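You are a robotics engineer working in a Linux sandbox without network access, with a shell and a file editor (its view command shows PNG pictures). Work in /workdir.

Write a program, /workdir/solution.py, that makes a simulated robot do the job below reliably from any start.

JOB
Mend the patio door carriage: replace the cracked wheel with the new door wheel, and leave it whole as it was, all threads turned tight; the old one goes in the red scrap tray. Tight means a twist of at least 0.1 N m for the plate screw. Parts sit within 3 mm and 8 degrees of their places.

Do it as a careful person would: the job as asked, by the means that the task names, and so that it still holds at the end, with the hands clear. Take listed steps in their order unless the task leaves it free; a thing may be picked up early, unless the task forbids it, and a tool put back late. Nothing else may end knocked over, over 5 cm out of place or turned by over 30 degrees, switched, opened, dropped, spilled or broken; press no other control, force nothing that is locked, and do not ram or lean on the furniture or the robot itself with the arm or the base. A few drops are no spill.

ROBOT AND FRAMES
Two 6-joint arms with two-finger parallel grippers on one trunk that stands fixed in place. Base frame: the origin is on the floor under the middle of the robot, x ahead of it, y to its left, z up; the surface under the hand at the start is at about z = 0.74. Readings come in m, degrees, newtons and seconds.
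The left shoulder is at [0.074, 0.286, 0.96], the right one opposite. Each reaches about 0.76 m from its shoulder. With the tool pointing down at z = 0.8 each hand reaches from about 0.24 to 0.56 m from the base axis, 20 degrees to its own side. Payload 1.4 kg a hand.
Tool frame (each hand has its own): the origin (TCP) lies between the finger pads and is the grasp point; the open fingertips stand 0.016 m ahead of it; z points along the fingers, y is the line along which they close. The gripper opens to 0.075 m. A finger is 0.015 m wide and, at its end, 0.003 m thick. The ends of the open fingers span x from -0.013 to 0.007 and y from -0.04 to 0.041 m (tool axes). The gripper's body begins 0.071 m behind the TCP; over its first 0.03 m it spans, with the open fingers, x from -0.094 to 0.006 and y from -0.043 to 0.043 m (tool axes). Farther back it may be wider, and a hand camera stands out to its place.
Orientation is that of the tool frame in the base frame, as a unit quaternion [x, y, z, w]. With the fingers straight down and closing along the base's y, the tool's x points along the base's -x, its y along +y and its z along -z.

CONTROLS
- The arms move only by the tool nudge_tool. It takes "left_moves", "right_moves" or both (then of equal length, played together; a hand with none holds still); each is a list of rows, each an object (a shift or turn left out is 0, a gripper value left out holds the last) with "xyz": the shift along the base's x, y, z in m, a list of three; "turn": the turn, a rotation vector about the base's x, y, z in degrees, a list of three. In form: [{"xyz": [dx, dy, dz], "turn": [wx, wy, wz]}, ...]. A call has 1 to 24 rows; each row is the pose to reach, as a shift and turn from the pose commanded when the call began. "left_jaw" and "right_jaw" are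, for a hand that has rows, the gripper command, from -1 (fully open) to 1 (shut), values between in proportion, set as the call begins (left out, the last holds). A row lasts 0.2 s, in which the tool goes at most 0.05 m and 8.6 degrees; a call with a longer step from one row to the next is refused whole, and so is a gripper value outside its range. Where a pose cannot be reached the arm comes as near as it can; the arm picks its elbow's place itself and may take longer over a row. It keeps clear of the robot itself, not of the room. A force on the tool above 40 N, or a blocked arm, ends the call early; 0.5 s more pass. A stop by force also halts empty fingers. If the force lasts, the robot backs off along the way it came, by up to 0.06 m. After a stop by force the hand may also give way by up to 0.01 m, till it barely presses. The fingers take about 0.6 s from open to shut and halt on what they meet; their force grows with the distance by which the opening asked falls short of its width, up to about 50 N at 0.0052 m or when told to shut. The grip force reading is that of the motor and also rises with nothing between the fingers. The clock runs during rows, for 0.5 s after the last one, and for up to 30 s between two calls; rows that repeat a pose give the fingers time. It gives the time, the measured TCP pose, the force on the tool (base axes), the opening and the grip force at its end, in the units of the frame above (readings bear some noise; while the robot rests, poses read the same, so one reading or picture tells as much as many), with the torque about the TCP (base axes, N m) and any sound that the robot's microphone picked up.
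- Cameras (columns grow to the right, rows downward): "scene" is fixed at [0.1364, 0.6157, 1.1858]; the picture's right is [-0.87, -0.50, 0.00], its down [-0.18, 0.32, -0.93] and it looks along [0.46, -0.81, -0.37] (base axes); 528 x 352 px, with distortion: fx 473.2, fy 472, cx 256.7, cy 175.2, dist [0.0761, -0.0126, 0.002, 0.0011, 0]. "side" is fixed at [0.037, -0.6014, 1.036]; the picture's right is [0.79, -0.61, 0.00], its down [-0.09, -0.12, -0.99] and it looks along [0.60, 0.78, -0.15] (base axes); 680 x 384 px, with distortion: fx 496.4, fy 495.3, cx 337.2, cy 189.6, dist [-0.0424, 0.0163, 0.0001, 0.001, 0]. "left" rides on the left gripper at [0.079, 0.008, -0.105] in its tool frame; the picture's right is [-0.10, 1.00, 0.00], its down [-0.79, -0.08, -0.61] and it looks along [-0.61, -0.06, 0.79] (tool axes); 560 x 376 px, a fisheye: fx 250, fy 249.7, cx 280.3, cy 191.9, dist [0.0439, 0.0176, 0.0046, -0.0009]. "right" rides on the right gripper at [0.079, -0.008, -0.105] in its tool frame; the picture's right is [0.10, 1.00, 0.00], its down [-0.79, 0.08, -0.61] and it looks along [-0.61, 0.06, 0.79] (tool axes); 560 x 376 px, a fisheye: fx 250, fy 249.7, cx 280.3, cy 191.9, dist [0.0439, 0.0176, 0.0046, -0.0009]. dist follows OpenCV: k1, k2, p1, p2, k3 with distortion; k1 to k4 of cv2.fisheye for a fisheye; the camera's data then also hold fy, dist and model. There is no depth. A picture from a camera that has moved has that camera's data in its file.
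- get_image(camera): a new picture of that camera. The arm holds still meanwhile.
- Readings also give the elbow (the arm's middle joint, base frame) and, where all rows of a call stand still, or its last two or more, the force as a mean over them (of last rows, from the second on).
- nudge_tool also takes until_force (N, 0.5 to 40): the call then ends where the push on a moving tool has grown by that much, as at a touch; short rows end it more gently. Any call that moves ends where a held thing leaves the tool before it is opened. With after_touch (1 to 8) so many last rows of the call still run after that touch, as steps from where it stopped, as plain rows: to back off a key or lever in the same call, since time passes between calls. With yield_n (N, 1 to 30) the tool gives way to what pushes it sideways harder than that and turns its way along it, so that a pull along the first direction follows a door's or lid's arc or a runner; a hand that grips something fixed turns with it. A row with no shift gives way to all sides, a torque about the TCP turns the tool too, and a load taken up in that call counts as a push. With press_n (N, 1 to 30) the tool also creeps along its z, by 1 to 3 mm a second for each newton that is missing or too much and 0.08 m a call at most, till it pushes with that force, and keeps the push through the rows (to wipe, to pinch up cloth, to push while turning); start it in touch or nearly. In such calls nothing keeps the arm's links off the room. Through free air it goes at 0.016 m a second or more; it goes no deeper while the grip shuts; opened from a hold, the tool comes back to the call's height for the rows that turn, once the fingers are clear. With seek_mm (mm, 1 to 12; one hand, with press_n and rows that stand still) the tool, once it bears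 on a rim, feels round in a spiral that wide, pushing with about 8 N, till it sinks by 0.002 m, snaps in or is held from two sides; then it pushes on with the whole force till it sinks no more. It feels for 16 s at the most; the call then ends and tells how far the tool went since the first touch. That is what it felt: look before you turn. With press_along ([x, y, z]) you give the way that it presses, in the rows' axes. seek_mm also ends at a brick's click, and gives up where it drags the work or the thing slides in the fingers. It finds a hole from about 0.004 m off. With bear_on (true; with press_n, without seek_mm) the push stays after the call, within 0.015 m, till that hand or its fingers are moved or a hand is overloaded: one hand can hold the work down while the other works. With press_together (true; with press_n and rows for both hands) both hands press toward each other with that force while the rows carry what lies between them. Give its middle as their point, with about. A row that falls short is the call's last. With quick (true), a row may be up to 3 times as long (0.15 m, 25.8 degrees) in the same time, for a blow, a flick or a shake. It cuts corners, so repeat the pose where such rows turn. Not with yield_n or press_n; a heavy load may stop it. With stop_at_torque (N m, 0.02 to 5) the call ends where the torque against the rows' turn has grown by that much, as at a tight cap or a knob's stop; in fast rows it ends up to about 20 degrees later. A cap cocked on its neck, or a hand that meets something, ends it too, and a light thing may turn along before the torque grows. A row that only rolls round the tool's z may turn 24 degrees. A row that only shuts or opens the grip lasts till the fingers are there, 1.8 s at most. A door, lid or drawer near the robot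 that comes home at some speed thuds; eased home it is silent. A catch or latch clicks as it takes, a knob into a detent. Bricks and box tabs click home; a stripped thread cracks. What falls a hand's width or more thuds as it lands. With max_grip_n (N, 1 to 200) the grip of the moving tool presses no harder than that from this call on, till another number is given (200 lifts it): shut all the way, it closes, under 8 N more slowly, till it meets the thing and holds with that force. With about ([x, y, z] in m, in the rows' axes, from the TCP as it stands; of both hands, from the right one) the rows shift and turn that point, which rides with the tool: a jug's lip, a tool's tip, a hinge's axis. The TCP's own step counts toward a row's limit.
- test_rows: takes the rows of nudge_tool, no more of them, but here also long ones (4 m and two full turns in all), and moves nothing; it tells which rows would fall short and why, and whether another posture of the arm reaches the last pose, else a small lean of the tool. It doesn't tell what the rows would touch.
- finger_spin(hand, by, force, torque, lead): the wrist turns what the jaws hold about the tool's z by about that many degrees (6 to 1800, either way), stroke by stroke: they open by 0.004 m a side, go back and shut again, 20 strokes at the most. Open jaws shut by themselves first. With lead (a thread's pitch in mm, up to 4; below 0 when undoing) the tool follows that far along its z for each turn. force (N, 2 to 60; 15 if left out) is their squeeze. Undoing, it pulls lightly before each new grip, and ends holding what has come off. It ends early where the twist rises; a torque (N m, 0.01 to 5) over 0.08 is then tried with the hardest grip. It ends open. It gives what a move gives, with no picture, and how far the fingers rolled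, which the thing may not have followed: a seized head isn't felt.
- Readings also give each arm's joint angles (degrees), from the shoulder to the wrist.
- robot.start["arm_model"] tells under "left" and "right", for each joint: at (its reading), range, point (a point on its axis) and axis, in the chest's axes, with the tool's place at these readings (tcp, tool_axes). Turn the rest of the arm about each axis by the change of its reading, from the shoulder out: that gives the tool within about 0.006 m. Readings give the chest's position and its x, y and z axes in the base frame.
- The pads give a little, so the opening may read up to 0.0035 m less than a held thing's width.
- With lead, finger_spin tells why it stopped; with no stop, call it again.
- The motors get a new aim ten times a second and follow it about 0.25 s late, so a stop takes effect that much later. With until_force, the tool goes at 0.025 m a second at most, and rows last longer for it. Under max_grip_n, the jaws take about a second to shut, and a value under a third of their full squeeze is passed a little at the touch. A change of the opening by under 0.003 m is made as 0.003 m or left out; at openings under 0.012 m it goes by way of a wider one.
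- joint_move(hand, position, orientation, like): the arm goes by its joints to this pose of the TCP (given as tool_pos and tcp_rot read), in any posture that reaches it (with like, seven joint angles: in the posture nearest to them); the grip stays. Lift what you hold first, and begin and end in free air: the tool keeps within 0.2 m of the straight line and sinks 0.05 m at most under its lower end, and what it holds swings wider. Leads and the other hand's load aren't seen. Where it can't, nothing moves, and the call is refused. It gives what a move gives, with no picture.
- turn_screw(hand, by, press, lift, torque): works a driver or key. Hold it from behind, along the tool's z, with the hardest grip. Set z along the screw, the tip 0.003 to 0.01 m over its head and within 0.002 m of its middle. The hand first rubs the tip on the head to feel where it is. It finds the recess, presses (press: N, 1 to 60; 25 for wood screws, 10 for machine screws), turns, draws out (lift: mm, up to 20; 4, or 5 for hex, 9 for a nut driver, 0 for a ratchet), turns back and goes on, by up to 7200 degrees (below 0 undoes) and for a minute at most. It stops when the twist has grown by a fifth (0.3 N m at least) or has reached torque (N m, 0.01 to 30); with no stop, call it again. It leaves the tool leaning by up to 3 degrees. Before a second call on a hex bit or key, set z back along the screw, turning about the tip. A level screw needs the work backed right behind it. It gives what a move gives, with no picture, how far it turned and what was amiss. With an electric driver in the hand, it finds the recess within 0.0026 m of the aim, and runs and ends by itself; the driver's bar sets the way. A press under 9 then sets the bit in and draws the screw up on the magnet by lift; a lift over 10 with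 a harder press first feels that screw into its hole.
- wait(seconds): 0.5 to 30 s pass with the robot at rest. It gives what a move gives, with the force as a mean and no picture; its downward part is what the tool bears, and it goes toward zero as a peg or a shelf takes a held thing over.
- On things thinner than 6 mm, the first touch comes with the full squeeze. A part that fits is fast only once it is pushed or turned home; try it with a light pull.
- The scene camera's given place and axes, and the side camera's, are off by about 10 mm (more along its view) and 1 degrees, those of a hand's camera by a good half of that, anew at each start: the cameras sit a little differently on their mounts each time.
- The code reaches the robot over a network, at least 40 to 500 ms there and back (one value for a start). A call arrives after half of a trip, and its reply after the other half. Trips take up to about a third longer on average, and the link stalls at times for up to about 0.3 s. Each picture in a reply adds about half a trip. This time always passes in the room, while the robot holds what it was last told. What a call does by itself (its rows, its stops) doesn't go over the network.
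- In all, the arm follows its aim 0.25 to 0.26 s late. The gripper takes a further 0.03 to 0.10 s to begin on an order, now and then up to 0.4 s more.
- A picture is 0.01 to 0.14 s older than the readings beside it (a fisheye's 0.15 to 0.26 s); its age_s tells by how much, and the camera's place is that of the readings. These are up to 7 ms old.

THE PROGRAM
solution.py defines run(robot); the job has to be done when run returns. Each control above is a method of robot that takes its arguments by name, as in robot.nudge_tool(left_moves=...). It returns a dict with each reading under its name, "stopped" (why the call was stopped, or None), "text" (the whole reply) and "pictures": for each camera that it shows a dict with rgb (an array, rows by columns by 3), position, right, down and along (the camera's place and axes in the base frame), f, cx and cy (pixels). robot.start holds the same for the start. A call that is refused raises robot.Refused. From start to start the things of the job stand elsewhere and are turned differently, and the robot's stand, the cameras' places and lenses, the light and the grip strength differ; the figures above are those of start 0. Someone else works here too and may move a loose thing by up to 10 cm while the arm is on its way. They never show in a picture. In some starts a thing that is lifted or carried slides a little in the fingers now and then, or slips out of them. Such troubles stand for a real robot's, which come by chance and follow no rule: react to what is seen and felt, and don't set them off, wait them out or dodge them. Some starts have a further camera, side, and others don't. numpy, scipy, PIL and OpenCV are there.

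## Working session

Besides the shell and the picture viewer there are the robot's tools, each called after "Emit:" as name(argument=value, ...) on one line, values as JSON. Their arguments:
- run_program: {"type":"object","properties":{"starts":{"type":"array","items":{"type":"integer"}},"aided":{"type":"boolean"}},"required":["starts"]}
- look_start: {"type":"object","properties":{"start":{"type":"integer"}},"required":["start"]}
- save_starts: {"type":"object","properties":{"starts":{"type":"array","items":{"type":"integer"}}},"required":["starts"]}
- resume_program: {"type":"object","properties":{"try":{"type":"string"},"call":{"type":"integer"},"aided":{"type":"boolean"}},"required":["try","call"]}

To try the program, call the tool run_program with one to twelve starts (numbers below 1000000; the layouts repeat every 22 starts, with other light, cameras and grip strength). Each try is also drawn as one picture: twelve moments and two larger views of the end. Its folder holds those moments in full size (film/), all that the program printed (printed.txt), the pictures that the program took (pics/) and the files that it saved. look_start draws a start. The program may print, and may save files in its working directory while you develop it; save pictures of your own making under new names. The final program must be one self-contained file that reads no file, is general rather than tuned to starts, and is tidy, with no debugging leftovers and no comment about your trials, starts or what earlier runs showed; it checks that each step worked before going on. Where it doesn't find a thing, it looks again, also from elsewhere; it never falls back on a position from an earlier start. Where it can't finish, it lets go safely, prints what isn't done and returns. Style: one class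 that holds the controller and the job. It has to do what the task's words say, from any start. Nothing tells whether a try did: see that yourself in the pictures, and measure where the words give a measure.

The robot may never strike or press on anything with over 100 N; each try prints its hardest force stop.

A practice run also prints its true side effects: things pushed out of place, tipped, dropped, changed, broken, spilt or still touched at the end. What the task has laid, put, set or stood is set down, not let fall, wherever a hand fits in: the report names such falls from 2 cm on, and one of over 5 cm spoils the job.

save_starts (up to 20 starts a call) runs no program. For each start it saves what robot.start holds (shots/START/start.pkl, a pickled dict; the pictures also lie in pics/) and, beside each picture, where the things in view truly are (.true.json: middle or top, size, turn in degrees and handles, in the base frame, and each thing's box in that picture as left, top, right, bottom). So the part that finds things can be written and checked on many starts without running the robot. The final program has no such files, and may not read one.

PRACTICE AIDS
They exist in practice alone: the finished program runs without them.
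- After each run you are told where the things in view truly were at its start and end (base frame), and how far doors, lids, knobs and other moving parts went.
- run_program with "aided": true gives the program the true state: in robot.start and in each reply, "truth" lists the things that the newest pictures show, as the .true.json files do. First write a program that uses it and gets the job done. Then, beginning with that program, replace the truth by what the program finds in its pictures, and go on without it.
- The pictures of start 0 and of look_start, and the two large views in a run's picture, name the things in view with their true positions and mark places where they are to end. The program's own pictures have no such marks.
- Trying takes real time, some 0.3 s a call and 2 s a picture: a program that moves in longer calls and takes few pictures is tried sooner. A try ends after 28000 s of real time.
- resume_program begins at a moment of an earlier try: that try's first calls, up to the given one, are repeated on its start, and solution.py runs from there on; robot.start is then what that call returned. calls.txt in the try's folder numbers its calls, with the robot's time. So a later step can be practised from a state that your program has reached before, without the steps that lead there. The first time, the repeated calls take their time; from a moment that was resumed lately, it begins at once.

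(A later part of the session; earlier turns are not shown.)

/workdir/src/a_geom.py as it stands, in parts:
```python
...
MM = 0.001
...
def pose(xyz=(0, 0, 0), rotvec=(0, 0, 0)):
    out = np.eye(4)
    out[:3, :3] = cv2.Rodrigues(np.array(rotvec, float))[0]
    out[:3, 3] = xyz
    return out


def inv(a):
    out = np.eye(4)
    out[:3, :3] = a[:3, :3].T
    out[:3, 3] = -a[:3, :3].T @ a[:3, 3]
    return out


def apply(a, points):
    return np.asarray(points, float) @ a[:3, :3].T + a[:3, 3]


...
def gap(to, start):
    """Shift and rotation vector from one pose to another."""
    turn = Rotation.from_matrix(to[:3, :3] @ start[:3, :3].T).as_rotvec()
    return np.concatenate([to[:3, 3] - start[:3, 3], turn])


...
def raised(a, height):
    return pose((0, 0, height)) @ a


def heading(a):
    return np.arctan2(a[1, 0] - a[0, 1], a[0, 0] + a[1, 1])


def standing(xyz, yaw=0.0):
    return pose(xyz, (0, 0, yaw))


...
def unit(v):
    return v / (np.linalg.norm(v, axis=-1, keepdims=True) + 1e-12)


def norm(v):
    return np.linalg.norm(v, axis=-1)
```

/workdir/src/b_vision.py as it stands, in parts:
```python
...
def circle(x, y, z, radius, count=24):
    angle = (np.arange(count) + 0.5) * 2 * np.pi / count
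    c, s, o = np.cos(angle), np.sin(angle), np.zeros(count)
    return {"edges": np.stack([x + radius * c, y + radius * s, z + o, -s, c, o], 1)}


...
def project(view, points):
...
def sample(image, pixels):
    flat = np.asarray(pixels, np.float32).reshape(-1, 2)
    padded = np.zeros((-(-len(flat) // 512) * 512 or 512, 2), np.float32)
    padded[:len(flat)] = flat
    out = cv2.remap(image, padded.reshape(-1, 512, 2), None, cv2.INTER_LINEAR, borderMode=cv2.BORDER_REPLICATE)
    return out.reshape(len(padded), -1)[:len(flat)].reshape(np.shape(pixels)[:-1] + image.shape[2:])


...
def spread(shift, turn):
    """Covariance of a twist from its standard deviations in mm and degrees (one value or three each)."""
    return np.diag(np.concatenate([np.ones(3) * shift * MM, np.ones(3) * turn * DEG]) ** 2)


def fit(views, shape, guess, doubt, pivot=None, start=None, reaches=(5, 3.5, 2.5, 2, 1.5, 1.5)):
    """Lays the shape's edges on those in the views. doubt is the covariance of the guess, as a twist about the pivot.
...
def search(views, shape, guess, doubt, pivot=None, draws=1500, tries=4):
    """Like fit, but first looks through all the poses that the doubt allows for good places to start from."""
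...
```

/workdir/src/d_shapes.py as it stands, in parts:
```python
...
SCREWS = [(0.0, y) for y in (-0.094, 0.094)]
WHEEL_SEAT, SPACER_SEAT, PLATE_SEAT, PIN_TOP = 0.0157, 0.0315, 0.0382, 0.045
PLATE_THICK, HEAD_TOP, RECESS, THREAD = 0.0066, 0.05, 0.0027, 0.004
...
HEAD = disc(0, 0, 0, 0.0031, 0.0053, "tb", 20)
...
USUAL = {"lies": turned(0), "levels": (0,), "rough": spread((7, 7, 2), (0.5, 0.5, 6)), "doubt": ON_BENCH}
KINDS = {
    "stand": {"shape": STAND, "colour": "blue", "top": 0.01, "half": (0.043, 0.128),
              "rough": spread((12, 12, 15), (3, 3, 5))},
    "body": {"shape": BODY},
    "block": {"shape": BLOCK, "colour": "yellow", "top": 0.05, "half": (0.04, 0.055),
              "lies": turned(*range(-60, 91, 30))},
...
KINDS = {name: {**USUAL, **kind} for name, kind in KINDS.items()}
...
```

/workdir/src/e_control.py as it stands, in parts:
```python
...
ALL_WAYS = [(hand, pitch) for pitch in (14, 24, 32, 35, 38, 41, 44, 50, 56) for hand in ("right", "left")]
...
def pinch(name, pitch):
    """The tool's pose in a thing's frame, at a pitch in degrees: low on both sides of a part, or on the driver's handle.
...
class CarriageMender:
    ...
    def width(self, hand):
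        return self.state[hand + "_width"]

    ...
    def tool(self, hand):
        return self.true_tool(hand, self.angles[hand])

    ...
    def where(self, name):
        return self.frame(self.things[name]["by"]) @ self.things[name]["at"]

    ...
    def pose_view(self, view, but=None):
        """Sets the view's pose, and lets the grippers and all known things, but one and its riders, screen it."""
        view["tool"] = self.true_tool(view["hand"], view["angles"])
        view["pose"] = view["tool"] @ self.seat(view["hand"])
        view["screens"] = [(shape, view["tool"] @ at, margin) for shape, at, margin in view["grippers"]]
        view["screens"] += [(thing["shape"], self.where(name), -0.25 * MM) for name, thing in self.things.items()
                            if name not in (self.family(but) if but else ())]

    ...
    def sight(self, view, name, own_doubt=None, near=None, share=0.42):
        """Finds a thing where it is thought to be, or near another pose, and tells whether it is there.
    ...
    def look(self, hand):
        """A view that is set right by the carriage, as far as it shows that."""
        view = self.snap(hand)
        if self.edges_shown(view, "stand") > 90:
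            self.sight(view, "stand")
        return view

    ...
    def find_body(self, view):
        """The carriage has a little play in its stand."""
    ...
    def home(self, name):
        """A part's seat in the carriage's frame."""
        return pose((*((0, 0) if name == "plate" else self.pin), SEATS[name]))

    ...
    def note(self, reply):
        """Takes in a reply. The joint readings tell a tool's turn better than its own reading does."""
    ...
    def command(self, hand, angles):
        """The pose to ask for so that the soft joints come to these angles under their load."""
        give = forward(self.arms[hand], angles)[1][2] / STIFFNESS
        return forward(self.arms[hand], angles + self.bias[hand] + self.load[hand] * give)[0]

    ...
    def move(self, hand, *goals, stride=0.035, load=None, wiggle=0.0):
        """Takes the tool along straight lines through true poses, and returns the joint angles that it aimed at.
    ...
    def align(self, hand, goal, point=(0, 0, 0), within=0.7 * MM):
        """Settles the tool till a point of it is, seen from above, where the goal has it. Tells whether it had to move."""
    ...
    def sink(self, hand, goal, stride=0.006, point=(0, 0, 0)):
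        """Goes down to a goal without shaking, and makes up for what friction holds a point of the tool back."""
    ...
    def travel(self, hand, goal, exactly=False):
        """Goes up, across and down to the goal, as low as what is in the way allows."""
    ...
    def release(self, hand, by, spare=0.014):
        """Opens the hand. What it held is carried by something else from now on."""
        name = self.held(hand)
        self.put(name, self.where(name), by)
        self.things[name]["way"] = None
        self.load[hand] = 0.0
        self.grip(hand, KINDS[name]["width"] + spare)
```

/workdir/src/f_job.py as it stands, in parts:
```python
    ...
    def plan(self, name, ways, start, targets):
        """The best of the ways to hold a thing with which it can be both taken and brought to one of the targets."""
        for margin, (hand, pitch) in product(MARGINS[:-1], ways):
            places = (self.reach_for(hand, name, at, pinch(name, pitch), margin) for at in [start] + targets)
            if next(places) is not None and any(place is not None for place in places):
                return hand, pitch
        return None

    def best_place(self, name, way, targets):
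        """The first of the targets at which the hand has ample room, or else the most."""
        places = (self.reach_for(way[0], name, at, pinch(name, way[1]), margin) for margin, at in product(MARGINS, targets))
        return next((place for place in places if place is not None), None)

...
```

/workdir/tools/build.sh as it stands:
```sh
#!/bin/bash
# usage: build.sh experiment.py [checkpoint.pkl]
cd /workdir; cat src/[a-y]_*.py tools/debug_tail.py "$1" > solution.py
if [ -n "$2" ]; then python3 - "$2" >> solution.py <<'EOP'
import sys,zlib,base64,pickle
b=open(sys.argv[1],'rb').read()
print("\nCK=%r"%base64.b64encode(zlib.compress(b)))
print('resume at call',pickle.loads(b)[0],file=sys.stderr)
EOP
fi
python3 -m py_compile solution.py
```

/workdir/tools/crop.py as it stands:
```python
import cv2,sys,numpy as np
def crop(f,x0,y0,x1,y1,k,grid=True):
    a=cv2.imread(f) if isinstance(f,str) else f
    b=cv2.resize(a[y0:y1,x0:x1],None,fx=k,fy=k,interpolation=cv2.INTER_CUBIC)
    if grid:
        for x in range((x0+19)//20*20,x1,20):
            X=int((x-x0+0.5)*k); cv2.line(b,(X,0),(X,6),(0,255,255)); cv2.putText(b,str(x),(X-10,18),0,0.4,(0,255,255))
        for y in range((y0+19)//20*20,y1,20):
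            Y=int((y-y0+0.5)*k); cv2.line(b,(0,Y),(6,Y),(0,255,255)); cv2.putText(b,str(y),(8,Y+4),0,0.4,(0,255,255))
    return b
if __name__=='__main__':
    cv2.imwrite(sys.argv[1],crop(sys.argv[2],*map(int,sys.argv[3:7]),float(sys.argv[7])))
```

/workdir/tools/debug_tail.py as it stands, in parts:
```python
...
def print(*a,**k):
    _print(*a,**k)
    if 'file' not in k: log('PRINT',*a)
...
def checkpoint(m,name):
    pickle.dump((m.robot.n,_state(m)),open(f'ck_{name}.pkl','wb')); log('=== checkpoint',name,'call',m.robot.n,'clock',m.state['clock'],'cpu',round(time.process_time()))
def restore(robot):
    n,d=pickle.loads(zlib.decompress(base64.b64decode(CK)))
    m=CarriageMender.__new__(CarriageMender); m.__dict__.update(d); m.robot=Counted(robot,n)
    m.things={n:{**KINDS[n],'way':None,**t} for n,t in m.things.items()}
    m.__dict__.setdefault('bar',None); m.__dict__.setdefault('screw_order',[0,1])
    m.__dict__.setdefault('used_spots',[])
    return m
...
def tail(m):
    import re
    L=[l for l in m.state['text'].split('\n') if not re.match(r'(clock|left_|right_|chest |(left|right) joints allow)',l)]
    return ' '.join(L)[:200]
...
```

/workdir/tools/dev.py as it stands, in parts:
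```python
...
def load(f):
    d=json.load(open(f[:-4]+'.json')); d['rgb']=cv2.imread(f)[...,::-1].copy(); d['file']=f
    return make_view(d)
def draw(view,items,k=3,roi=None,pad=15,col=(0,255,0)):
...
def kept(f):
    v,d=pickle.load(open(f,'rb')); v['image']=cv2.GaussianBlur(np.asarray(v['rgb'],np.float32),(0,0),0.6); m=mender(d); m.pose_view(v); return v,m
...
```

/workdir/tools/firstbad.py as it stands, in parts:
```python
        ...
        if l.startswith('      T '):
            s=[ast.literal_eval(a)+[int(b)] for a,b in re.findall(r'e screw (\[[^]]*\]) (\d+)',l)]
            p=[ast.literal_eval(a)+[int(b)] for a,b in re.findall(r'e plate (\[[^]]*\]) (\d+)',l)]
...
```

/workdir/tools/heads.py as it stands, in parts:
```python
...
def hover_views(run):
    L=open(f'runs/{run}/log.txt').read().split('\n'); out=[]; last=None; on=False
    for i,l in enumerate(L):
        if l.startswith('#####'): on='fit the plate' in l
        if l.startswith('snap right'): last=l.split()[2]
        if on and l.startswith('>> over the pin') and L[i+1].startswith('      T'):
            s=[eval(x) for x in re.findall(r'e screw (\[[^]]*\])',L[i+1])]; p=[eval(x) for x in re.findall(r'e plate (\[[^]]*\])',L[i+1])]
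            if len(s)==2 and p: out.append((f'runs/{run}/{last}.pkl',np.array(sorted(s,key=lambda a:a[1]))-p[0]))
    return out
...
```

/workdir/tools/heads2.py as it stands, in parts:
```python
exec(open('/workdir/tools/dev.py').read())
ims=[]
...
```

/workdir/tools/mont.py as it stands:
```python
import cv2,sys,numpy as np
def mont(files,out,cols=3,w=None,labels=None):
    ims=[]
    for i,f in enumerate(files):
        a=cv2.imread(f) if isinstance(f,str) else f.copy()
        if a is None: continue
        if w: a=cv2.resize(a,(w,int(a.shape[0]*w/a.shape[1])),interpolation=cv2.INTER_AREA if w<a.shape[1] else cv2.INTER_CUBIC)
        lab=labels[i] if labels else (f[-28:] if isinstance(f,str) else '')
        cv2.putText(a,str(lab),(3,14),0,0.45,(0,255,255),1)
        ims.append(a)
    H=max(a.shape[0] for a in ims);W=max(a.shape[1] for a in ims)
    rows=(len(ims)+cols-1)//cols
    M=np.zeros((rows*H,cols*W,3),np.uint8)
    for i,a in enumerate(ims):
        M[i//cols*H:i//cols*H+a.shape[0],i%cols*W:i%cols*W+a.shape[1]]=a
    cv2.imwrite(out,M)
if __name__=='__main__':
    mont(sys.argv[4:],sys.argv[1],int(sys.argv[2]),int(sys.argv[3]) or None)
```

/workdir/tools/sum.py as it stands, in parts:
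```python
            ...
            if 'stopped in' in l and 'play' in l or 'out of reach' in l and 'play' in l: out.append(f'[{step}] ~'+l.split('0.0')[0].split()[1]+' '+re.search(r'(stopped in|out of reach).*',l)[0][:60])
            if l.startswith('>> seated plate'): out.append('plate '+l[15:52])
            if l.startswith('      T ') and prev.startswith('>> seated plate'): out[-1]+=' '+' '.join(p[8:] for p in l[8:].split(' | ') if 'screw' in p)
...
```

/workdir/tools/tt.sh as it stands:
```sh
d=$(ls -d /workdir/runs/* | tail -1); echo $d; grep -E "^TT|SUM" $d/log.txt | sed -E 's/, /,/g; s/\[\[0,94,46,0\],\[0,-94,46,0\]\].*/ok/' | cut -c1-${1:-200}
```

View /workdir/tmp.png

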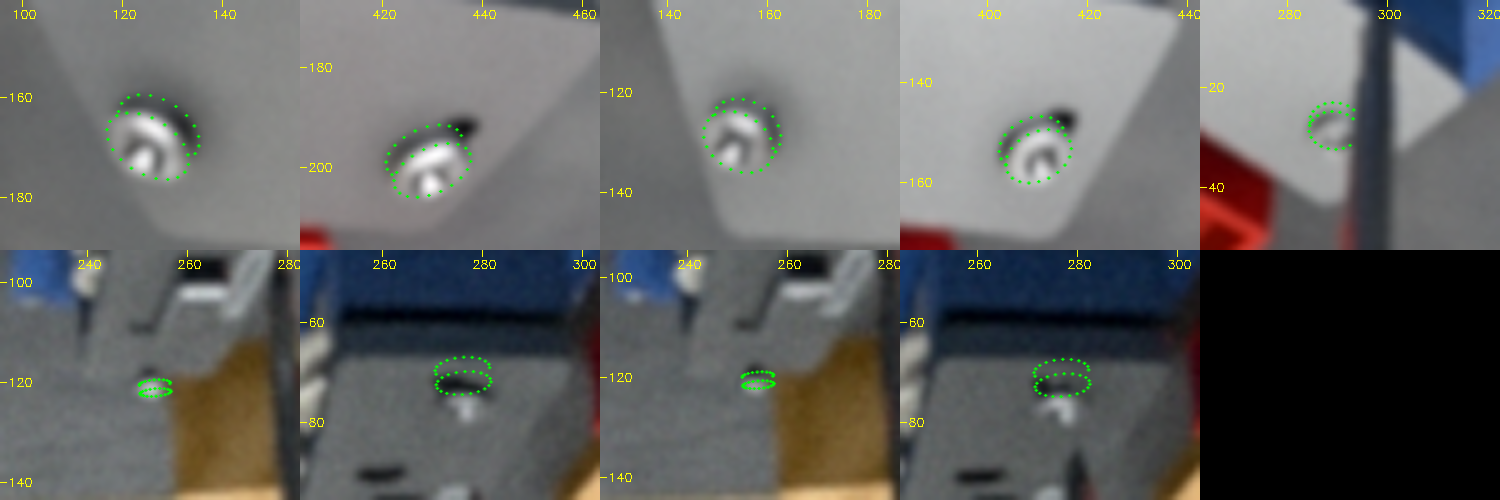

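```bash
cd /workdir; cat > tools/heads3.py <<'EOF'
exec(open('/workdir/tools/dev.py').read())
import re,ast
ims=[]
for f in sorted(glob.glob('runs/0[3-6]*/log.txt')):
    L=open(f).read().split('\n')
    for k,l in enumerate(L):
        if l.startswith('>> seated plate'):
            snap=[x for x in L[:k] if x.startswith('snap right')][-1].split()[-1]
            s=sorted([ast.literal_eval(a)+[int(b)] for a,b in re.findall(r'e screw (\[[^]]*\]) (\d+)',L[k+1])],key=lambda x:x[1])
            try: v,m=kept(f[:-7]+snap+'.pkl')
            except Exception as e: continue
            m.things['plate'].update(at=m.home('plate'),by='body')
            v['image']=cv2.GaussianBlur(np.asarray(v['rgb'],np.float32),(0,0),0.6)
            import builtins
            log=lambda *a:None
            m.sight(v,'stand'); m.find_body(v); m.pose_view(v,'plate')
            out=[]
            for i,xy in enumerate(SCREWS):
                hole=m.where('body')@pose((*xy,PLATE_SEAT+PLATE_THICK+THREAD))
                r=search([v],HEAD,hole,spread((4,4,0.3),0.01))
                d=(inv(hole)@r['at'])[:3,3]/MM
                out.append((round(r['share'],2),np.round(d[:2],1).tolist()))
                u=project(v,hole[None,:3,3])[0]
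                roi=(int(u[0])-20,int(u[1])-18,int(u[0])+20,int(u[1])+18)
                if norm(d[:2])>1.8 or r['share']<0.45:
                    b=cv2.resize(draw(v,[(HEAD,r['at'])],5,roi),(200,180)); cv2.putText(b,f[5:-8]+' %d'%i,(5,170),0,0.5,(0,0,255)); ims.append(b)
            print(f[5:-8],out,s)
while len(ims)%7: ims.append(ims[0]*0)
cv2.imwrite('/workdir/tmp.png',np.vstack([np.hstack(ims[i:i+7]) for i in range(0,len(ims),7)]))
EOF
python3 tools/heads3.py 2>&1 | cut -c1-170
```

```text
031_start10 [(0.61, [-0.1, -1.3]), (0.5, [-1.3, -2.0])] [[0, -94, 46, 0], [0, 94, 46, 0]]
031_start11 [(0.59, [0.9, 0.1]), (0.67, [5.3, 4.3])] [[0, -94, 46, 0], [4, 97, 47, 0]]
031_start13 [(0.52, [2.5, -2.0]), (0.58, [0.1, -0.2])] [[0, -94, 46, 0], [0, 94, 46, 0]]
031_start14 [(0.61, [0.1, -0.0]), (0.56, [-0.2, -1.5])] [[0, -94, 46, 0], [0, 94, 46, 0]]
031_start15 [(0.72, [0.3, 0.7]), (0.57, [-0.5, -0.9])] [[0, -94, 46, 0], [0, 94, 46, 0]]
031_start16 [(0.55, [1.7, -2.6]), (0.6, [5.1, 4.9])] [[0, -94, 46, 0], [4, 99, 47, 1]]
031_start20 [(0.67, [0.5, 0.3]), (0.56, [0.2, 0.5])] [[0, -94, 46, 0], [0, 94, 46, 0]]
031_start21 [(0.68, [-0.5, -0.2]), (0.49, [0.5, 0.7])] [[0, -94, 46, 0], [0, 94, 46, 0]]
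031_start7 [(0.69, [12.6, 2.2]), (0.66, [0.5, -0.4])] [[12, -90, 47, 0], [0, 94, 46, 0]]
034_start18 [(0.72, [0.4, -0.3]), (0.59, [1.0, 0.8])] [[0, -94, 46, 0], [0, 94, 46, 0]]
034_start4 [(0.66, [-0.3, -0.5]), (0.61, [6.4, 4.4])] [[0, -94, 46, 0], [5, 98, 47, 1]]
034_start9 [(0.54, [0.4, -0.1]), (0.52, [-0.5, 0.0])] [[0, -94, 46, 0], [0, 94, 46, 0]]
039_start22 [(0.57, [-0.6, -0.8]), (0.41, [-1.6, -1.8])] [[0, -94, 46, 0], [0, 94, 46, 0]]
039_start24 [(0.52, [2.6, -1.6]), (0.56, [0.3, 0.0])] [[0, -94, 46, 0], [0, 94, 46, 0]]
039_start28 [(0.4, [-8.6, -0.1]), (0.67, [-0.3, -0.2])] [[-7, -100, 50, 74], [0, 94, 46, 0]]
039_start30 [(0.52, [2.0, -1.5]), (0.48, [1.1, 0.9])] [[0, -94, 46, 0], [1, 95, 46, 24]]
039_start34 [(0.37, [-2.6, 2.8]), (0.49, [-0.6, -1.5])] [[0, -94, 46, 0], [0, 94, 46, 0]]
039_start39 [(0.53, [-0.6, 0.6]), (0.58, [-0.5, -1.0])] [[0, -94, 46, 0], [0, 94, 46, 0]]
039_start40 [(0.65, [0.8, -0.6]), (0.66, [-4.4, -1.2])] [[0, -94, 46, 0], [-7, 91, 47, 0]]
039_start41 [(0.58, [-1.5, 1.4]), (0.76, [11.3, 4.4])] [[0, -94, 46, 0], [10, 97, 47, 3]]
039_start43 [(0.48, [1.3, -2.4]), (0.49, [0.7, 0.4])] [[0, -94, 46, 0], [0, 94, 46, 0]]
058_start44 [(0.5, [2.7, -2.4]), (0.53, [0.9, 0.7])] [[0, -94, 46, 0], [0, 94, 46, 0]]
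058_start45 [(0.63, [-0.4, -0.8]), (0.55, [0.3, -0.4])] [[0, -94, 46, 0], [0, 94, 46, 0]]
058_start46 [(0.51, [-0.3, -0.9]), (0.66, [0.4, 0.1])] [[0, -94, 46, 0], [0, 94, 46, 0]]
058_start47 [(0.44, [7.0, 0.7]), (0.55, [7.5, 4.5])] [[5, -91, 47, 1], [8, 97, 48, 7]]
058_start48 [(0.76, [-0.1, -1.1]), (0.58, [0.9, -0.7])] [[0, -94, 46, 0], [0, 94, 46, 0]]
058_start49 [(0.57, [0.0, -0.6]), (0.59, [0.8, 0.1])] [[0, -94, 46, 0], [0, 94, 46, 0]]
058_start50 [(0.47, [2.5, -2.7]), (0.52, [1.5, 0.5])] [[0, -94, 46, 0], [0, 94, 46, 0]]
058_start51 [(0.54, [0.3, 0.4]), (0.61, [1.2, -0.0])] [[0, -94, 46, 0], [0, 94, 46, 0]]
058_start52 [(0.7, [0.4, -0.2]), (0.57, [0.1, 1.4])] [[0, -94, 46, 0], [0, 94, 46, 0]]
058_start53 [(0.59, [0.4, -0.1]), (0.7, [0.9, 0.7])] [[0, -94, 46, 0], [0, 94, 46, 0]]
058_start54 [(0.56, [3.3, -1.8]), (0.43, [-1.3, -1.4])] [[0, -94, 46, 0], [0, 94, 46, 0]]
060_start47 [(0.6, [0.8, 0.0]), (0.55, [0.9, 0.8])] [[0, -94, 46, 0], [0, 94, 46, 0]]
060_start47 [(0.63, [0.3, -0.1]), (0.64, [0.5, 0.5])] [[0, -94, 46, 0], [0, 94, 46, 0]]
060_start47 [(0.56, [0.7, 0.1]), (0.63, [0.9, 0.4])] [[0, -94, 46, 0], [0, 94, 46, 0]]
060_start47 [(0.52, [0.7, -0.0]), (0.52, [0.9, 0.4])] [[0, -94, 46, 0], [0, 94, 46, 0]]
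060_start47 [(0.57, [-0.9, -0.5]), (0.65, [0.0, 0.5])] [[0, -94, 46, 0], [0, 94, 46, 0]]
060_start47 [(0.49, [0.2, -0.3]), (0.59, [1.3, 0.6])] [[0, -94, 46, 0], [0, 94, 46, 0]]
060_start47 [(0.67, [1.0, 0.2]), (0.47, [-0.1, 0.6])] [[0, -94, 46, 0], [0, 94, 46, 0]]
060_start47 [(0.56, [-0.3, -0.9]), (0.57, [0.5, 0.0])] [[0, -94, 46, 0], [0, 94, 46, 0]]
060_start47 [(0.64, [-0.1, -0.2]), (0.61, [0.7, 0.5])] [[0, -94, 46, 0], [0, 94, 46, 0]]
060_start47 [(0.62, [0.2, 0.2]), (0.61, [0.9, 0.9])] [[0, -94, 46, 0], [0, 94, 46, 0]]
060_start47 [(0.55, [0.4, 0.1]), (0.63, [1.0, 0.7])] [[0, -94, 46, 0], [0, 94, 46, 0]]
060_start47 [(0.6, [0.2, 0.1]), (0.68, [0.9, 1.0])] [[0, -94, 46, 0], [0, 94, 46, 0]]
060_start47 [(0.53, [0.4, -0.1]), (0.61, [8.0, -2.2])] [[0, -94, 46, 0], [8, 90, 47, 3]]
066_start55 [(0.67, [0.5, -0.3]), (0.61, [0.9, 0.8])] [[0, -94, 46, 0], [0, 94, 46, 0]]
066_start56 [(0.43, [-0.4, 0.2]), (0.33, [-3.9, -2.7])] [[0, -94, 46, 0], [0, 94, 46, 0]]
066_start57 [(0.46, [0.2, 0.1]), (0.5, [0.1, -0.0])] [[0, -94, 46, 0], [0, 94, 46, 0]]
066_start58 [(0.61, [0.8, -0.3]), (0.61, [1.2, 0.6])] [[0, -94, 46, 0], [0, 94, 46, 0]]
066_start60 [(0.63, [-0.5, 0.1]), (0.65, [-0.3, -0.4])] [[0, -94, 46, 0], [0, 94, 46, 0]]
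066_start61 [(0.41, [2.3, -2.3]), (0.49, [0.7, 0.2])] [[0, -94, 46, 0], [0, 94, 46, 0]]
066_start62 [(0.59, [-0.2, -0.4]), (0.62, [1.2, 1.0])] [[0, -94, 46, 0], [0, 94, 46, 0]]
066_start63 [(0.51, [2.7, -2.1]), (0.55, [0.6, 0.2])] [[0, -94, 46, 0], [0, 94, 46, 0]]
066_start64 [(0.45, [-0.7, -0.6]), (0.43, [5.0, -7.7])] [[0, -94, 46, 0], [4, 89, 49, 65]]
066_start65 [(0.64, [1.0, 0.2]), (0.64, [1.0, 1.0])] [[0, -94, 46, 0], [0, 94, 46, 0]]
```

View /workdir/tmp.png

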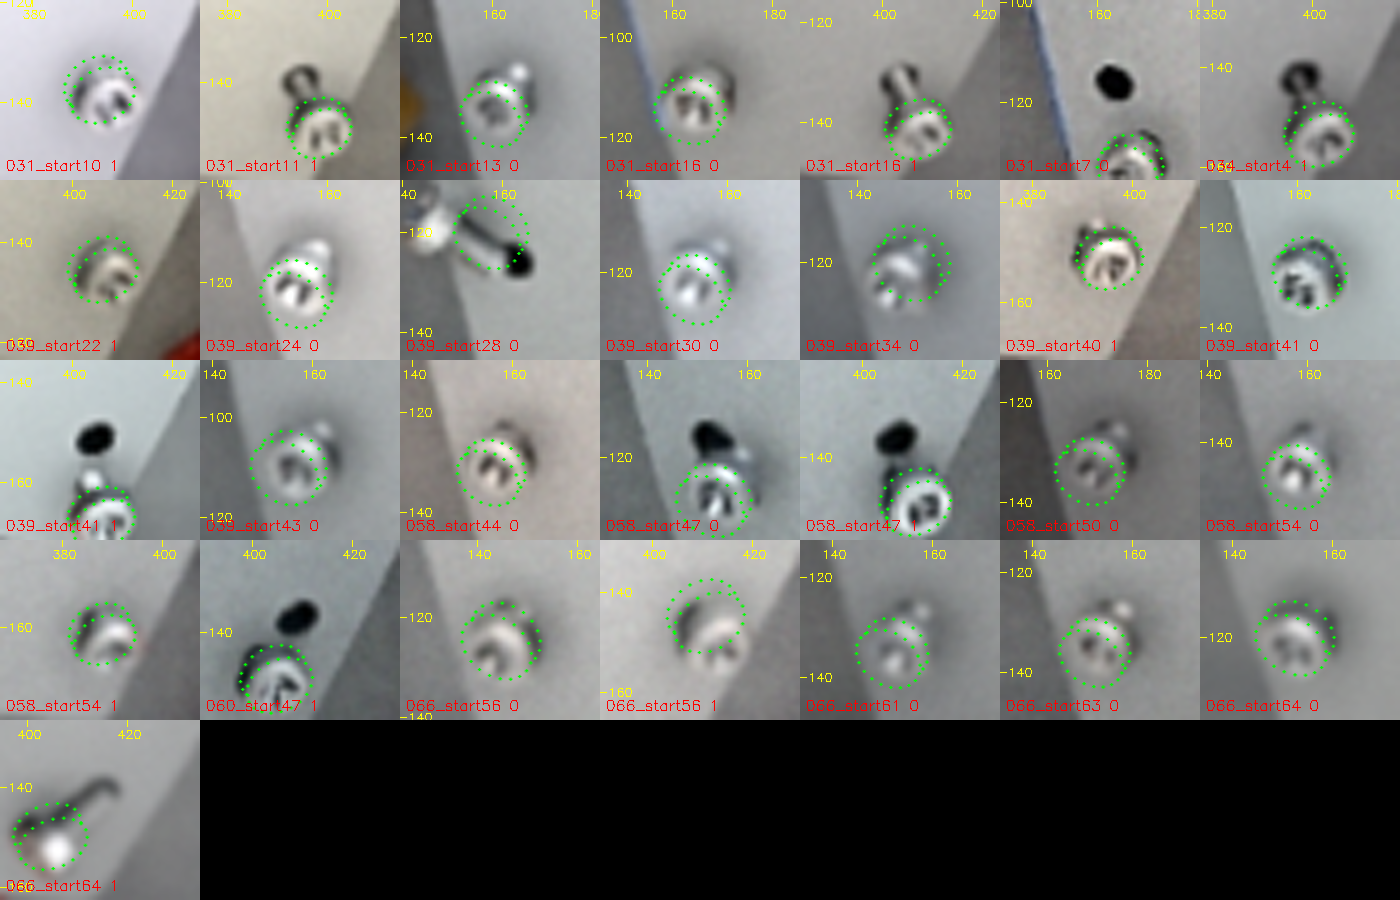

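```bash
cd /workdir; cat > tools/heads4.py <<'EOF'
exec(open('/workdir/tools/dev.py').read())
import re,ast
log=lambda *a:None
D=[]
for f in sorted(glob.glob('runs/0[2-6]*/log.txt')):
    L=open(f).read().split('\n')
    for k,l in enumerate(L):
        if l.startswith('>> seated plate'):
            snap=[x for x in L[:k] if x.startswith('snap right')][-1].split()[-1]
            s=sorted([ast.literal_eval(a)+[int(b)] for a,b in re.findall(r'e screw (\[[^]]*\]) (\d+)',L[k+1])],key=lambda x:x[1])
            try: v,m=kept(f[:-7]+snap+'.pkl'); m.things['plate'].update(at=m.home('plate'),by='body'); m.sight(v,'stand'); m.find_body(v); m.pose_view(v,'plate')
            except Exception as e: continue
            if len(s)==2: D.append((f[5:-8],v,m.where('body'),s))
v,m=kept('runs/080_start64/v_306.pkl'); m.things['plate'].update(at=m.home('plate'),by='body'); m.sight(v,'stand'); m.find_body(v); m.pose_view(v,'plate')
D.append(('080',v,m.where('body'),[[0,-94,46,0],[3,90,47,5]]))
for d in D: d[1].pop('edge maps',None)
pickle.dump(D,open('/tmp/heads.pkl','wb')); print(len(D))
EOF
python3 tools/heads4.py; cat > tools/heads5.py <<'EOF'
exec(open('/workdir/tools/dev.py').read())
D=pickle.load(open('/tmp/heads.pkl','rb'))
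rows=[]
for name,v,body,s in D:
    for i,xy in enumerate(SCREWS):
        hole=body@pose((*xy,PLATE_SEAT+PLATE_THICK+THREAD))
        r=search([v],HEAD,hole,spread((4,4,0.3),0.01)); r0=fit([v],HEAD,hole,spread(0.5,0.01),reaches=(1.5,1.5))
        d=(inv(hole)@r['at'])[:2,3]/MM
        t=np.array(s[i][:2])-np.array(xy)/MM
        ph=body@pose((*xy,PLATE_SEAT+PLATE_THICK))
        g=np.mgrid[-2:2.1:0.5,-2:2.1:0.5].reshape(2,-1).T*MM; g=g[norm(g)<2.1*MM]
        ring=circle(0,0,0,0.009,24)['edges'][:,:3]
        a=sample(v['image'],project(v,apply(ph,np.c_[g,g[:,0]*0]))).mean(-1); b=np.median(sample(v['image'],project(v,apply(ph,ring))).mean(-1))
        rows.append((norm(t)>2.5,name,i,round(r['share'],2),round(r0['share'],2),round(r['share']-r0['share'],2),np.round(d,1).tolist(),t.tolist(),s[i][3],round(float(np.percentile(a,15)/b),2)))
for r in sorted(rows,key=lambda r:(r[0],r[5]))[-45:]: print(*r)
print(sorted(r[-1] for r in rows if not r[0])[:10])
EOF
python3 tools/heads5.py
```

```text
64
False 039_start39 1 0.58 0.53 0.06 [-0.5, -1.0] [0.0, 0.0] 0 0.57
False 039_start41 0 0.58 0.52 0.06 [-1.5, 1.4] [0.0, 0.0] 0 0.64
False 058_start44 1 0.53 0.47 0.06 [0.9, 0.7] [0.0, 0.0] 0 0.4
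False 058_start45 0 0.63 0.57 0.06 [-0.4, -0.8] [0.0, 0.0] 0 0.56
False 060_start47 1 0.52 0.46 0.06 [0.9, 0.4] [0.0, 0.0] 0 0.45
False 066_start63 0 0.51 0.45 0.06 [2.7, -2.1] [0.0, 0.0] 0 0.88
False 066_start64 0 0.45 0.38 0.06 [-0.7, -0.6] [0.0, 0.0] 0 0.67
False 026_start3 0 0.61 0.54 0.07 [0.8, 0.3] [0.0, 0.0] 0 0.71
False 031_start10 0 0.61 0.54 0.07 [-0.1, -1.3] [0.0, 0.0] 0 0.58
False 031_start13 0 0.52 0.45 0.07 [2.5, -2.0] [0.0, 0.0] 0 0.97
False 039_start30 1 0.48 0.41 0.07 [1.1, 0.9] [1.0, 1.0] 24 0.88
False 058_start50 0 0.47 0.4 0.07 [2.5, -2.7] [0.0, 0.0] 0 0.9
False 060_start47 0 0.56 0.49 0.07 [0.7, 0.1] [0.0, 0.0] 0 0.67
False 060_start47 0 0.57 0.5 0.07 [-0.9, -0.5] [0.0, 0.0] 0 0.5
False 060_start47 0 0.56 0.49 0.07 [-0.3, -0.9] [0.0, 0.0] 0 0.84
False 066_start61 0 0.41 0.34 0.07 [2.3, -2.3] [0.0, 0.0] 0 0.94
False 034_start18 1 0.59 0.51 0.08 [1.0, 0.8] [0.0, 0.0] 0 0.4
False 031_start11 0 0.59 0.5 0.09 [0.9, 0.1] [0.0, 0.0] 0 0.58
False 060_start47 0 0.67 0.57 0.1 [1.0, 0.2] [0.0, 0.0] 0 0.62
False 025_start0 0 0.61 0.5 0.11 [-0.4, -0.9] [0.0, 0.0] 0 0.78
False 058_start50 1 0.52 0.4 0.12 [1.5, 0.5] [0.0, 0.0] 0 0.52
False 060_start47 1 0.61 0.49 0.12 [0.9, 0.9] [0.0, 0.0] 0 0.35
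False 058_start51 1 0.61 0.48 0.13 [1.2, -0.0] [0.0, 0.0] 0 0.59
False 060_start47 1 0.55 0.39 0.16 [0.9, 0.8] [0.0, 0.0] 0 0.22
False 066_start58 1 0.61 0.45 0.16 [1.2, 0.6] [0.0, 0.0] 0 0.4
False 058_start52 1 0.57 0.41 0.17 [0.1, 1.4] [0.0, 0.0] 0 0.47
False 058_start48 0 0.76 0.58 0.18 [-0.1, -1.1] [0.0, 0.0] 0 0.62
False 060_start47 1 0.59 0.35 0.23 [1.3, 0.6] [0.0, 0.0] 0 0.5
False 066_start65 1 0.64 0.41 0.24 [1.0, 1.0] [0.0, 0.0] 0 0.53
False 060_start47 1 0.68 0.44 0.25 [0.9, 1.0] [0.0, 0.0] 0 0.37
True 058_start47 0 0.44 0.29 0.16 [7.0, 0.7] [5.0, 3.0] 1 0.08
True 066_start64 1 0.43 0.21 0.22 [5.0, -7.7] [4.0, -5.0] 65 0.58
True 031_start16 1 0.6 0.35 0.25 [5.1, 4.9] [4.0, 5.0] 1 0.5
True 039_start28 0 0.4 0.15 0.25 [-8.6, -0.1] [-7.0, -6.0] 74 0.05
True 058_start47 1 0.55 0.27 0.27 [7.5, 4.5] [8.0, 3.0] 7 0.04
True 080 1 0.58 0.32 0.27 [2.3, -2.6] [3.0, -4.0] 5 0.62
True 026_start2 1 0.68 0.37 0.3 [6.5, 3.9] [5.0, 3.0] 0 0.25
True 031_start11 1 0.67 0.35 0.31 [5.3, 4.3] [4.0, 3.0] 0 0.47
True 024_start0 1 0.6 0.27 0.33 [5.2, 4.1] [4.0, 3.0] 1 0.63
True 025_start0 1 0.72 0.38 0.34 [4.7, 4.7] [3.0, 3.0] 0 0.35
True 034_start4 1 0.61 0.28 0.34 [6.4, 4.4] [5.0, 4.0] 1 0.23
True 060_start47 1 0.61 0.26 0.35 [8.0, -2.2] [8.0, -4.0] 3 0.06
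True 039_start40 1 0.66 0.3 0.36 [-4.4, -1.2] [-7.0, -3.0] 0 0.91
True 039_start41 1 0.76 0.39 0.37 [11.3, 4.4] [10.0, 3.0] 3 0.04
True 031_start7 0 0.69 0.2 0.49 [12.6, 2.2] [12.0, 4.0] 0 0.02
[0.22, 0.33, 0.33, 0.35, 0.35, 0.37, 0.37, 0.38, 0.4, 0.4]
```

```bash
cd /workdir; cat > exp/e46.py <<'EOF'
def screws(m):
    o=m.body_truth
    S=sorted([np.round((np.array(t['centre'])-o)/MM).astype(int).tolist()+[t.get('tilt')] for t in m.robot.truth if t['name']=='plate screw'],key=lambda s:s[1])
    P=[np.round((np.array(t['centre'])-o)/MM).astype(int).tolist()+[t.get('tilt')] for t in m.robot.truth if t['name']=='side plate']
    return P,S
def T(m,tag):
    tip=apply(inv(m.where('body'))@m.tool('right'),(0.0,0,0.016))/MM
    log('TT',tag,m.robot.n,np.round(tip,1),*screws(m),m.state['right_wrist_force'],m.width('right'),tail(m))
KINDS['screw']={**USUAL,"shape":HEAD,"half":(0.0053,),"width":0.0106,"tips":0.004,"squeeze":20,"weight":0.0}
def astray(m,views,index):
    for v in views: m.pose_view(v,'plate')
    hole=m.where('body')@pose((*SCREWS[index],PLATE_SEAT+PLATE_THICK+THREAD))
    there=fit(views,HEAD,hole,spread(0.5,0.01),reaches=(1.5,1.5))
    found=search(views,HEAD,raised(hole,0.001),spread((4,4,0.3),0.01))
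    aside=(inv(hole)@found['at'])[:2,3]
    log('TT   heads',index,round(there['share'],2),round(found['share'],2),np.round(aside/MM,1))
    return aside if norm(aside)>3*MM and found['share']>there['share']+0.13 else None
def right_screw(m,index):
    def place(aside): return m.where('body')@pose((*(SCREWS[index]+aside),PLATE_SEAT+PLATE_THICK))
    way=m.plan('screw',ALL_WAYS[::2],place(np.zeros(2)),[place(np.zeros(2))]); log('TT way',way)
    grip=pinch('screw',way[1]); at=m.best_place('screw',way,[place(np.zeros(2))]); turn=heading(at)
    def goal(aside): return standing(place(aside)[:3,3],turn)@grip
    m.grip('right',0.03)
    for k in range(3):
        m.travel('right',raised(goal(np.zeros(2)),0.02),exactly=True)
        view=m.look('right'); m.find_body(view); T(m,'over')
        aside=astray(m,[view],index)
        if aside is None: return
        m.align('right',raised(goal(aside),0.016),(0,0,0.016),1.0*MM); T(m,'aligned')
        m.sink('right',goal(aside)); T(m,'sunk')
        m.grip('right',0,20); T(m,'gripped')
        start=m.tool('right'); way3=m.where('body')[:3,:2]@unit(-aside)
        for beyond in (0,1.5,3,4.5,6,8):
            m.move('right',goal(-unit(aside)*beyond*MM),stride=0.002); T(m,'dragged %s'%beyond)
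            left=gap(goal(np.zeros(2))@pose((0,0,0.016)),m.tool('right')@pose((0,0,0.016)))[:3]@way3
            if left<0.7*MM: break
        m.move('right',m.tool('right')); T(m,'eased')
        m.grip('right',0.03); T(m,'opened')
def run(robot):
    m=restore(robot); m.note(robot.start); m.sent['right']=m.command('right',m.angles['right'])
    try:
        m.look('right'); T(m,'start')
        here=m.tool('right')
        m.move('right',here,load=0.0); T(m,'unloaded')
        m.release('right','body',0.012); T(m,'released')
        m.things['plate']['at']=m.home('plate')
        v=m.look('right'); m.find_body(v)
        a=[astray(m,[v],i) for i in (0,1)]
        m.move('right',raised(here,0.05),stride=0.008)
        v=m.look('right'); m.find_body(v); T(m,'clear')
        b=[astray(m,[v],i) for i in (0,1)]
        checkpoint(m,'clear')
        for i in (0,1): right_screw(m,i)
    except Exception: print(traceback.format_exc()[-600:])
EOF
head -3 runs/080_start64/calls.txt; grep -c . runs/079_start64/calls.txt; ls runs/079_start64/ck*; tools/build.sh exp/e46.py runs/079_start64/ck_c*.pkl
```

```text
1 3.3 s nudge_tool
2 6.0 s nudge_tool
3 6.1 s get_image
301
runs/079_start64/ck_c301.pklresume at call 301
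```

Emit:
resume_program(try="runs/079_start64", call=301, aided=true)

```text
start 64: the program ran to its end; ended at 709 s after 23 calls; force stops 0; side effects: none; picture: runs/083_start64/film.png
truly, at the start (base frame, m): door wheel middle [0.513, 0.181, 0.748], turned -84.0 degrees; door wheel middle [0.484, -0.04, 0.764], turned -90.0 degrees; side plate middle [0.49, 0.0, 0.788], turned -90.0 degrees; plate screw middle [0.49, 0.094, 0.782], turned -90.0 degrees; plate screw middle [0.49, -0.094, 0.782], turned -90.0 degrees; cracked wheel middle [0.484, 0.04, 0.764], turned -90.0 degrees; red scrap tray top [0.606, 0.066, 0.744], turned 90.0 degrees; electric cross screwdriver middle [0.558, -0.268, 0.899], turned -81.0 degrees; carriage body middle [0.49, 0.0, 0.767], turned -90.0 degrees; way bar (green end pushed in: it drives in; red: o middle [0.553, -0.268, 0.848], slid to 0.005 (shut -0.005, open 0.005); electric cross screwdriver shaft middle [0.558, -0.268, 0.795], turned to -0.0 degrees (shut 0.0, open 360.0); tool block middle [0.559, -0.268, 0.775], turned -81.0 degrees; scrap tray middle [0.606, 0.066, 0.754], turned 0.0 degrees
truly, at the end (base frame, m): door wheel middle [0.485, 0.04, 0.764], turned -146.0 degrees; spacer ring middle [0.484, 0.04, 0.775], turned -91.0 degrees; door wheel middle [0.484, -0.04, 0.764], turned -90.0 degrees; spacer ring middle [0.484, -0.04, 0.775], turned -90.0 degrees; side plate middle [0.49, 0.0, 0.79], turned -91.0 degrees; plate screw middle [0.496, 0.091, 0.787], turned 73.0 degrees; plate screw middle [0.49, -0.094, 0.786], turned 13.0 degrees; cracked wheel middle [0.608, 0.064, 0.752], turned -143.0 degrees; red scrap tray top [0.606, 0.066, 0.744], turned 90.0 degrees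; carriage body middle [0.49, 0.0, 0.767], turned -90.0 degrees; scrap tray middle [0.606, 0.066, 0.754], turned 0.0 degrees; leaflet middle [0.794, -0.073, 0.873], turned -91.0 degrees; electric cross screwdriver shaft middle [0.558, -0.267, 0.795], turned to 10196.3 degrees (shut 0.0, open 360.0); tool block middle [0.558, -0.268, 0.775], turned -81.0 degrees; way bar (green end pushed in: it drives in; red: o middle [0.564, -0.266, 0.848], slid to -0.005 (shut -0.005, open 0.005); electric cross screwdriver middle [0.56, -0.266, 0.899], turned -81.0 degrees
truly, parts that move: way bar (green end pushed in: it drives in; red: o slides from -5 (shut) to 5 (open) mm: 5 at the start, -5 to 5 on the way, -5 at the end; electric cross screwdriver shaft turns from 0 (shut) to 360 (open) degrees: -0 at the start, -0 to 10196.3 on the way, 10196.3 at the end
Traceback (most recent call last):
  File "solution.py", line 1897, in run
    for i in (0,1): right_screw(m,i)
                    ~~~~~~~~~~~^^^^^
  File "solution.py", line 1881, in right_screw
    m.move('right',m.tool('right')); T(m,'eased')
    ~~~~~~^^^^^^^^^^^^^^^^^^^^^^^^^
  File "solution.py", line 1052, in move
    raise Trouble(f"the arm stopped early: {stopped}")
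<run_path>.Trouble: the arm stopped early: stopped in row 2 (right hand): the held thing left the tool; the commanded pose is now the measured one
```

```bash
cd /workdir; tools/tt.sh 220
```

```text
/workdir/runs/083_start64
TT start 302 [ 1.4  0.1 50.3] [[1,0,51,5]] [[0,-94,46,0],[5,90,47,2]] [1.4,1.4,0.9] 0.0517 
TT unloaded 303 [ 0.6  1.  50.5] [[1,0,51,5]] [[0,-94,46,0],[5,91,47,2]] [3.5,1.6,-0.3] 0.0517 
TT released 304 [ 1.2  0.1 48.8] [[0,0,50,1]] [[0,-94,46,0],[3,90,47,4]] [-1.8,0.0,-0.2] 0.0627 
TT   heads 0 0.57 0.58 [-1.1  0.5]
TT   heads 1 0.23 0.57 [ 1.9 -3.2]
TT clear 307 [-1.5 -2.9 91.1] [[0,0,50,1]] [[0,-94,46,0],[3,90,47,4]] [2.6,1.2,0.7] 0.0627 
TT   heads 0 0.47 0.48 [-0.8  0.6]
TT   heads 1 0.3 0.55 [ 1.7 -3.3]
TT way ('right',14)
TT over 310 [  1.7 -96.1  65.4] [[0,0,50,1]] [[0,-94,46,0],[3,90,47,4]] [-0.6,-1.1,-1.2] 0.0297 
TT   heads 0 0.56 0.56 [-1.2 -0.2]
TT way ('right',35)
TT over 313 [ 5.2 93.6 68.8] [[0,0,50,1]] [[0,-94,46,0],[3,90,47,4]] [0.4,0.4,-0.4] 0.0297 
TT   heads 1 0.2 0.46 [ 1.9 -2.7]
TT aligned 317 [ 4.9 91.7 67.5] [[0,0,50,1]] [[0,-94,46,0],[3,90,47,4]] [0.2,0.7,0.4] 0.0297 
TT sunk 320 [ 4.4 90.4 50.7] [[0,0,50,1]] [[0,-94,46,0],[3,90,47,4]] [-3.4,-3.5,-0.5] 0.0297 
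TT gripped 321 [ 4.  91.4 47.9] [[0,0,50,1]] [[0,-94,46,0],[4,91,47,5]] [0.6,-0.1,-0.4] 0.0093 
TT dragged 0 322 [ 3.  92.6 48.2] [[0,0,50,1]] [[0,-94,46,0],[4,91,47,5]] [0.9,0.7,0.1] 0.0093 
TT dragged 1.5 323 [ 2.2 92.8 48.2] [[-1,0,50,1]] [[0,-94,46,0],[4,91,47,5]] [1.0,0.6,0.5] 0.0093 
```

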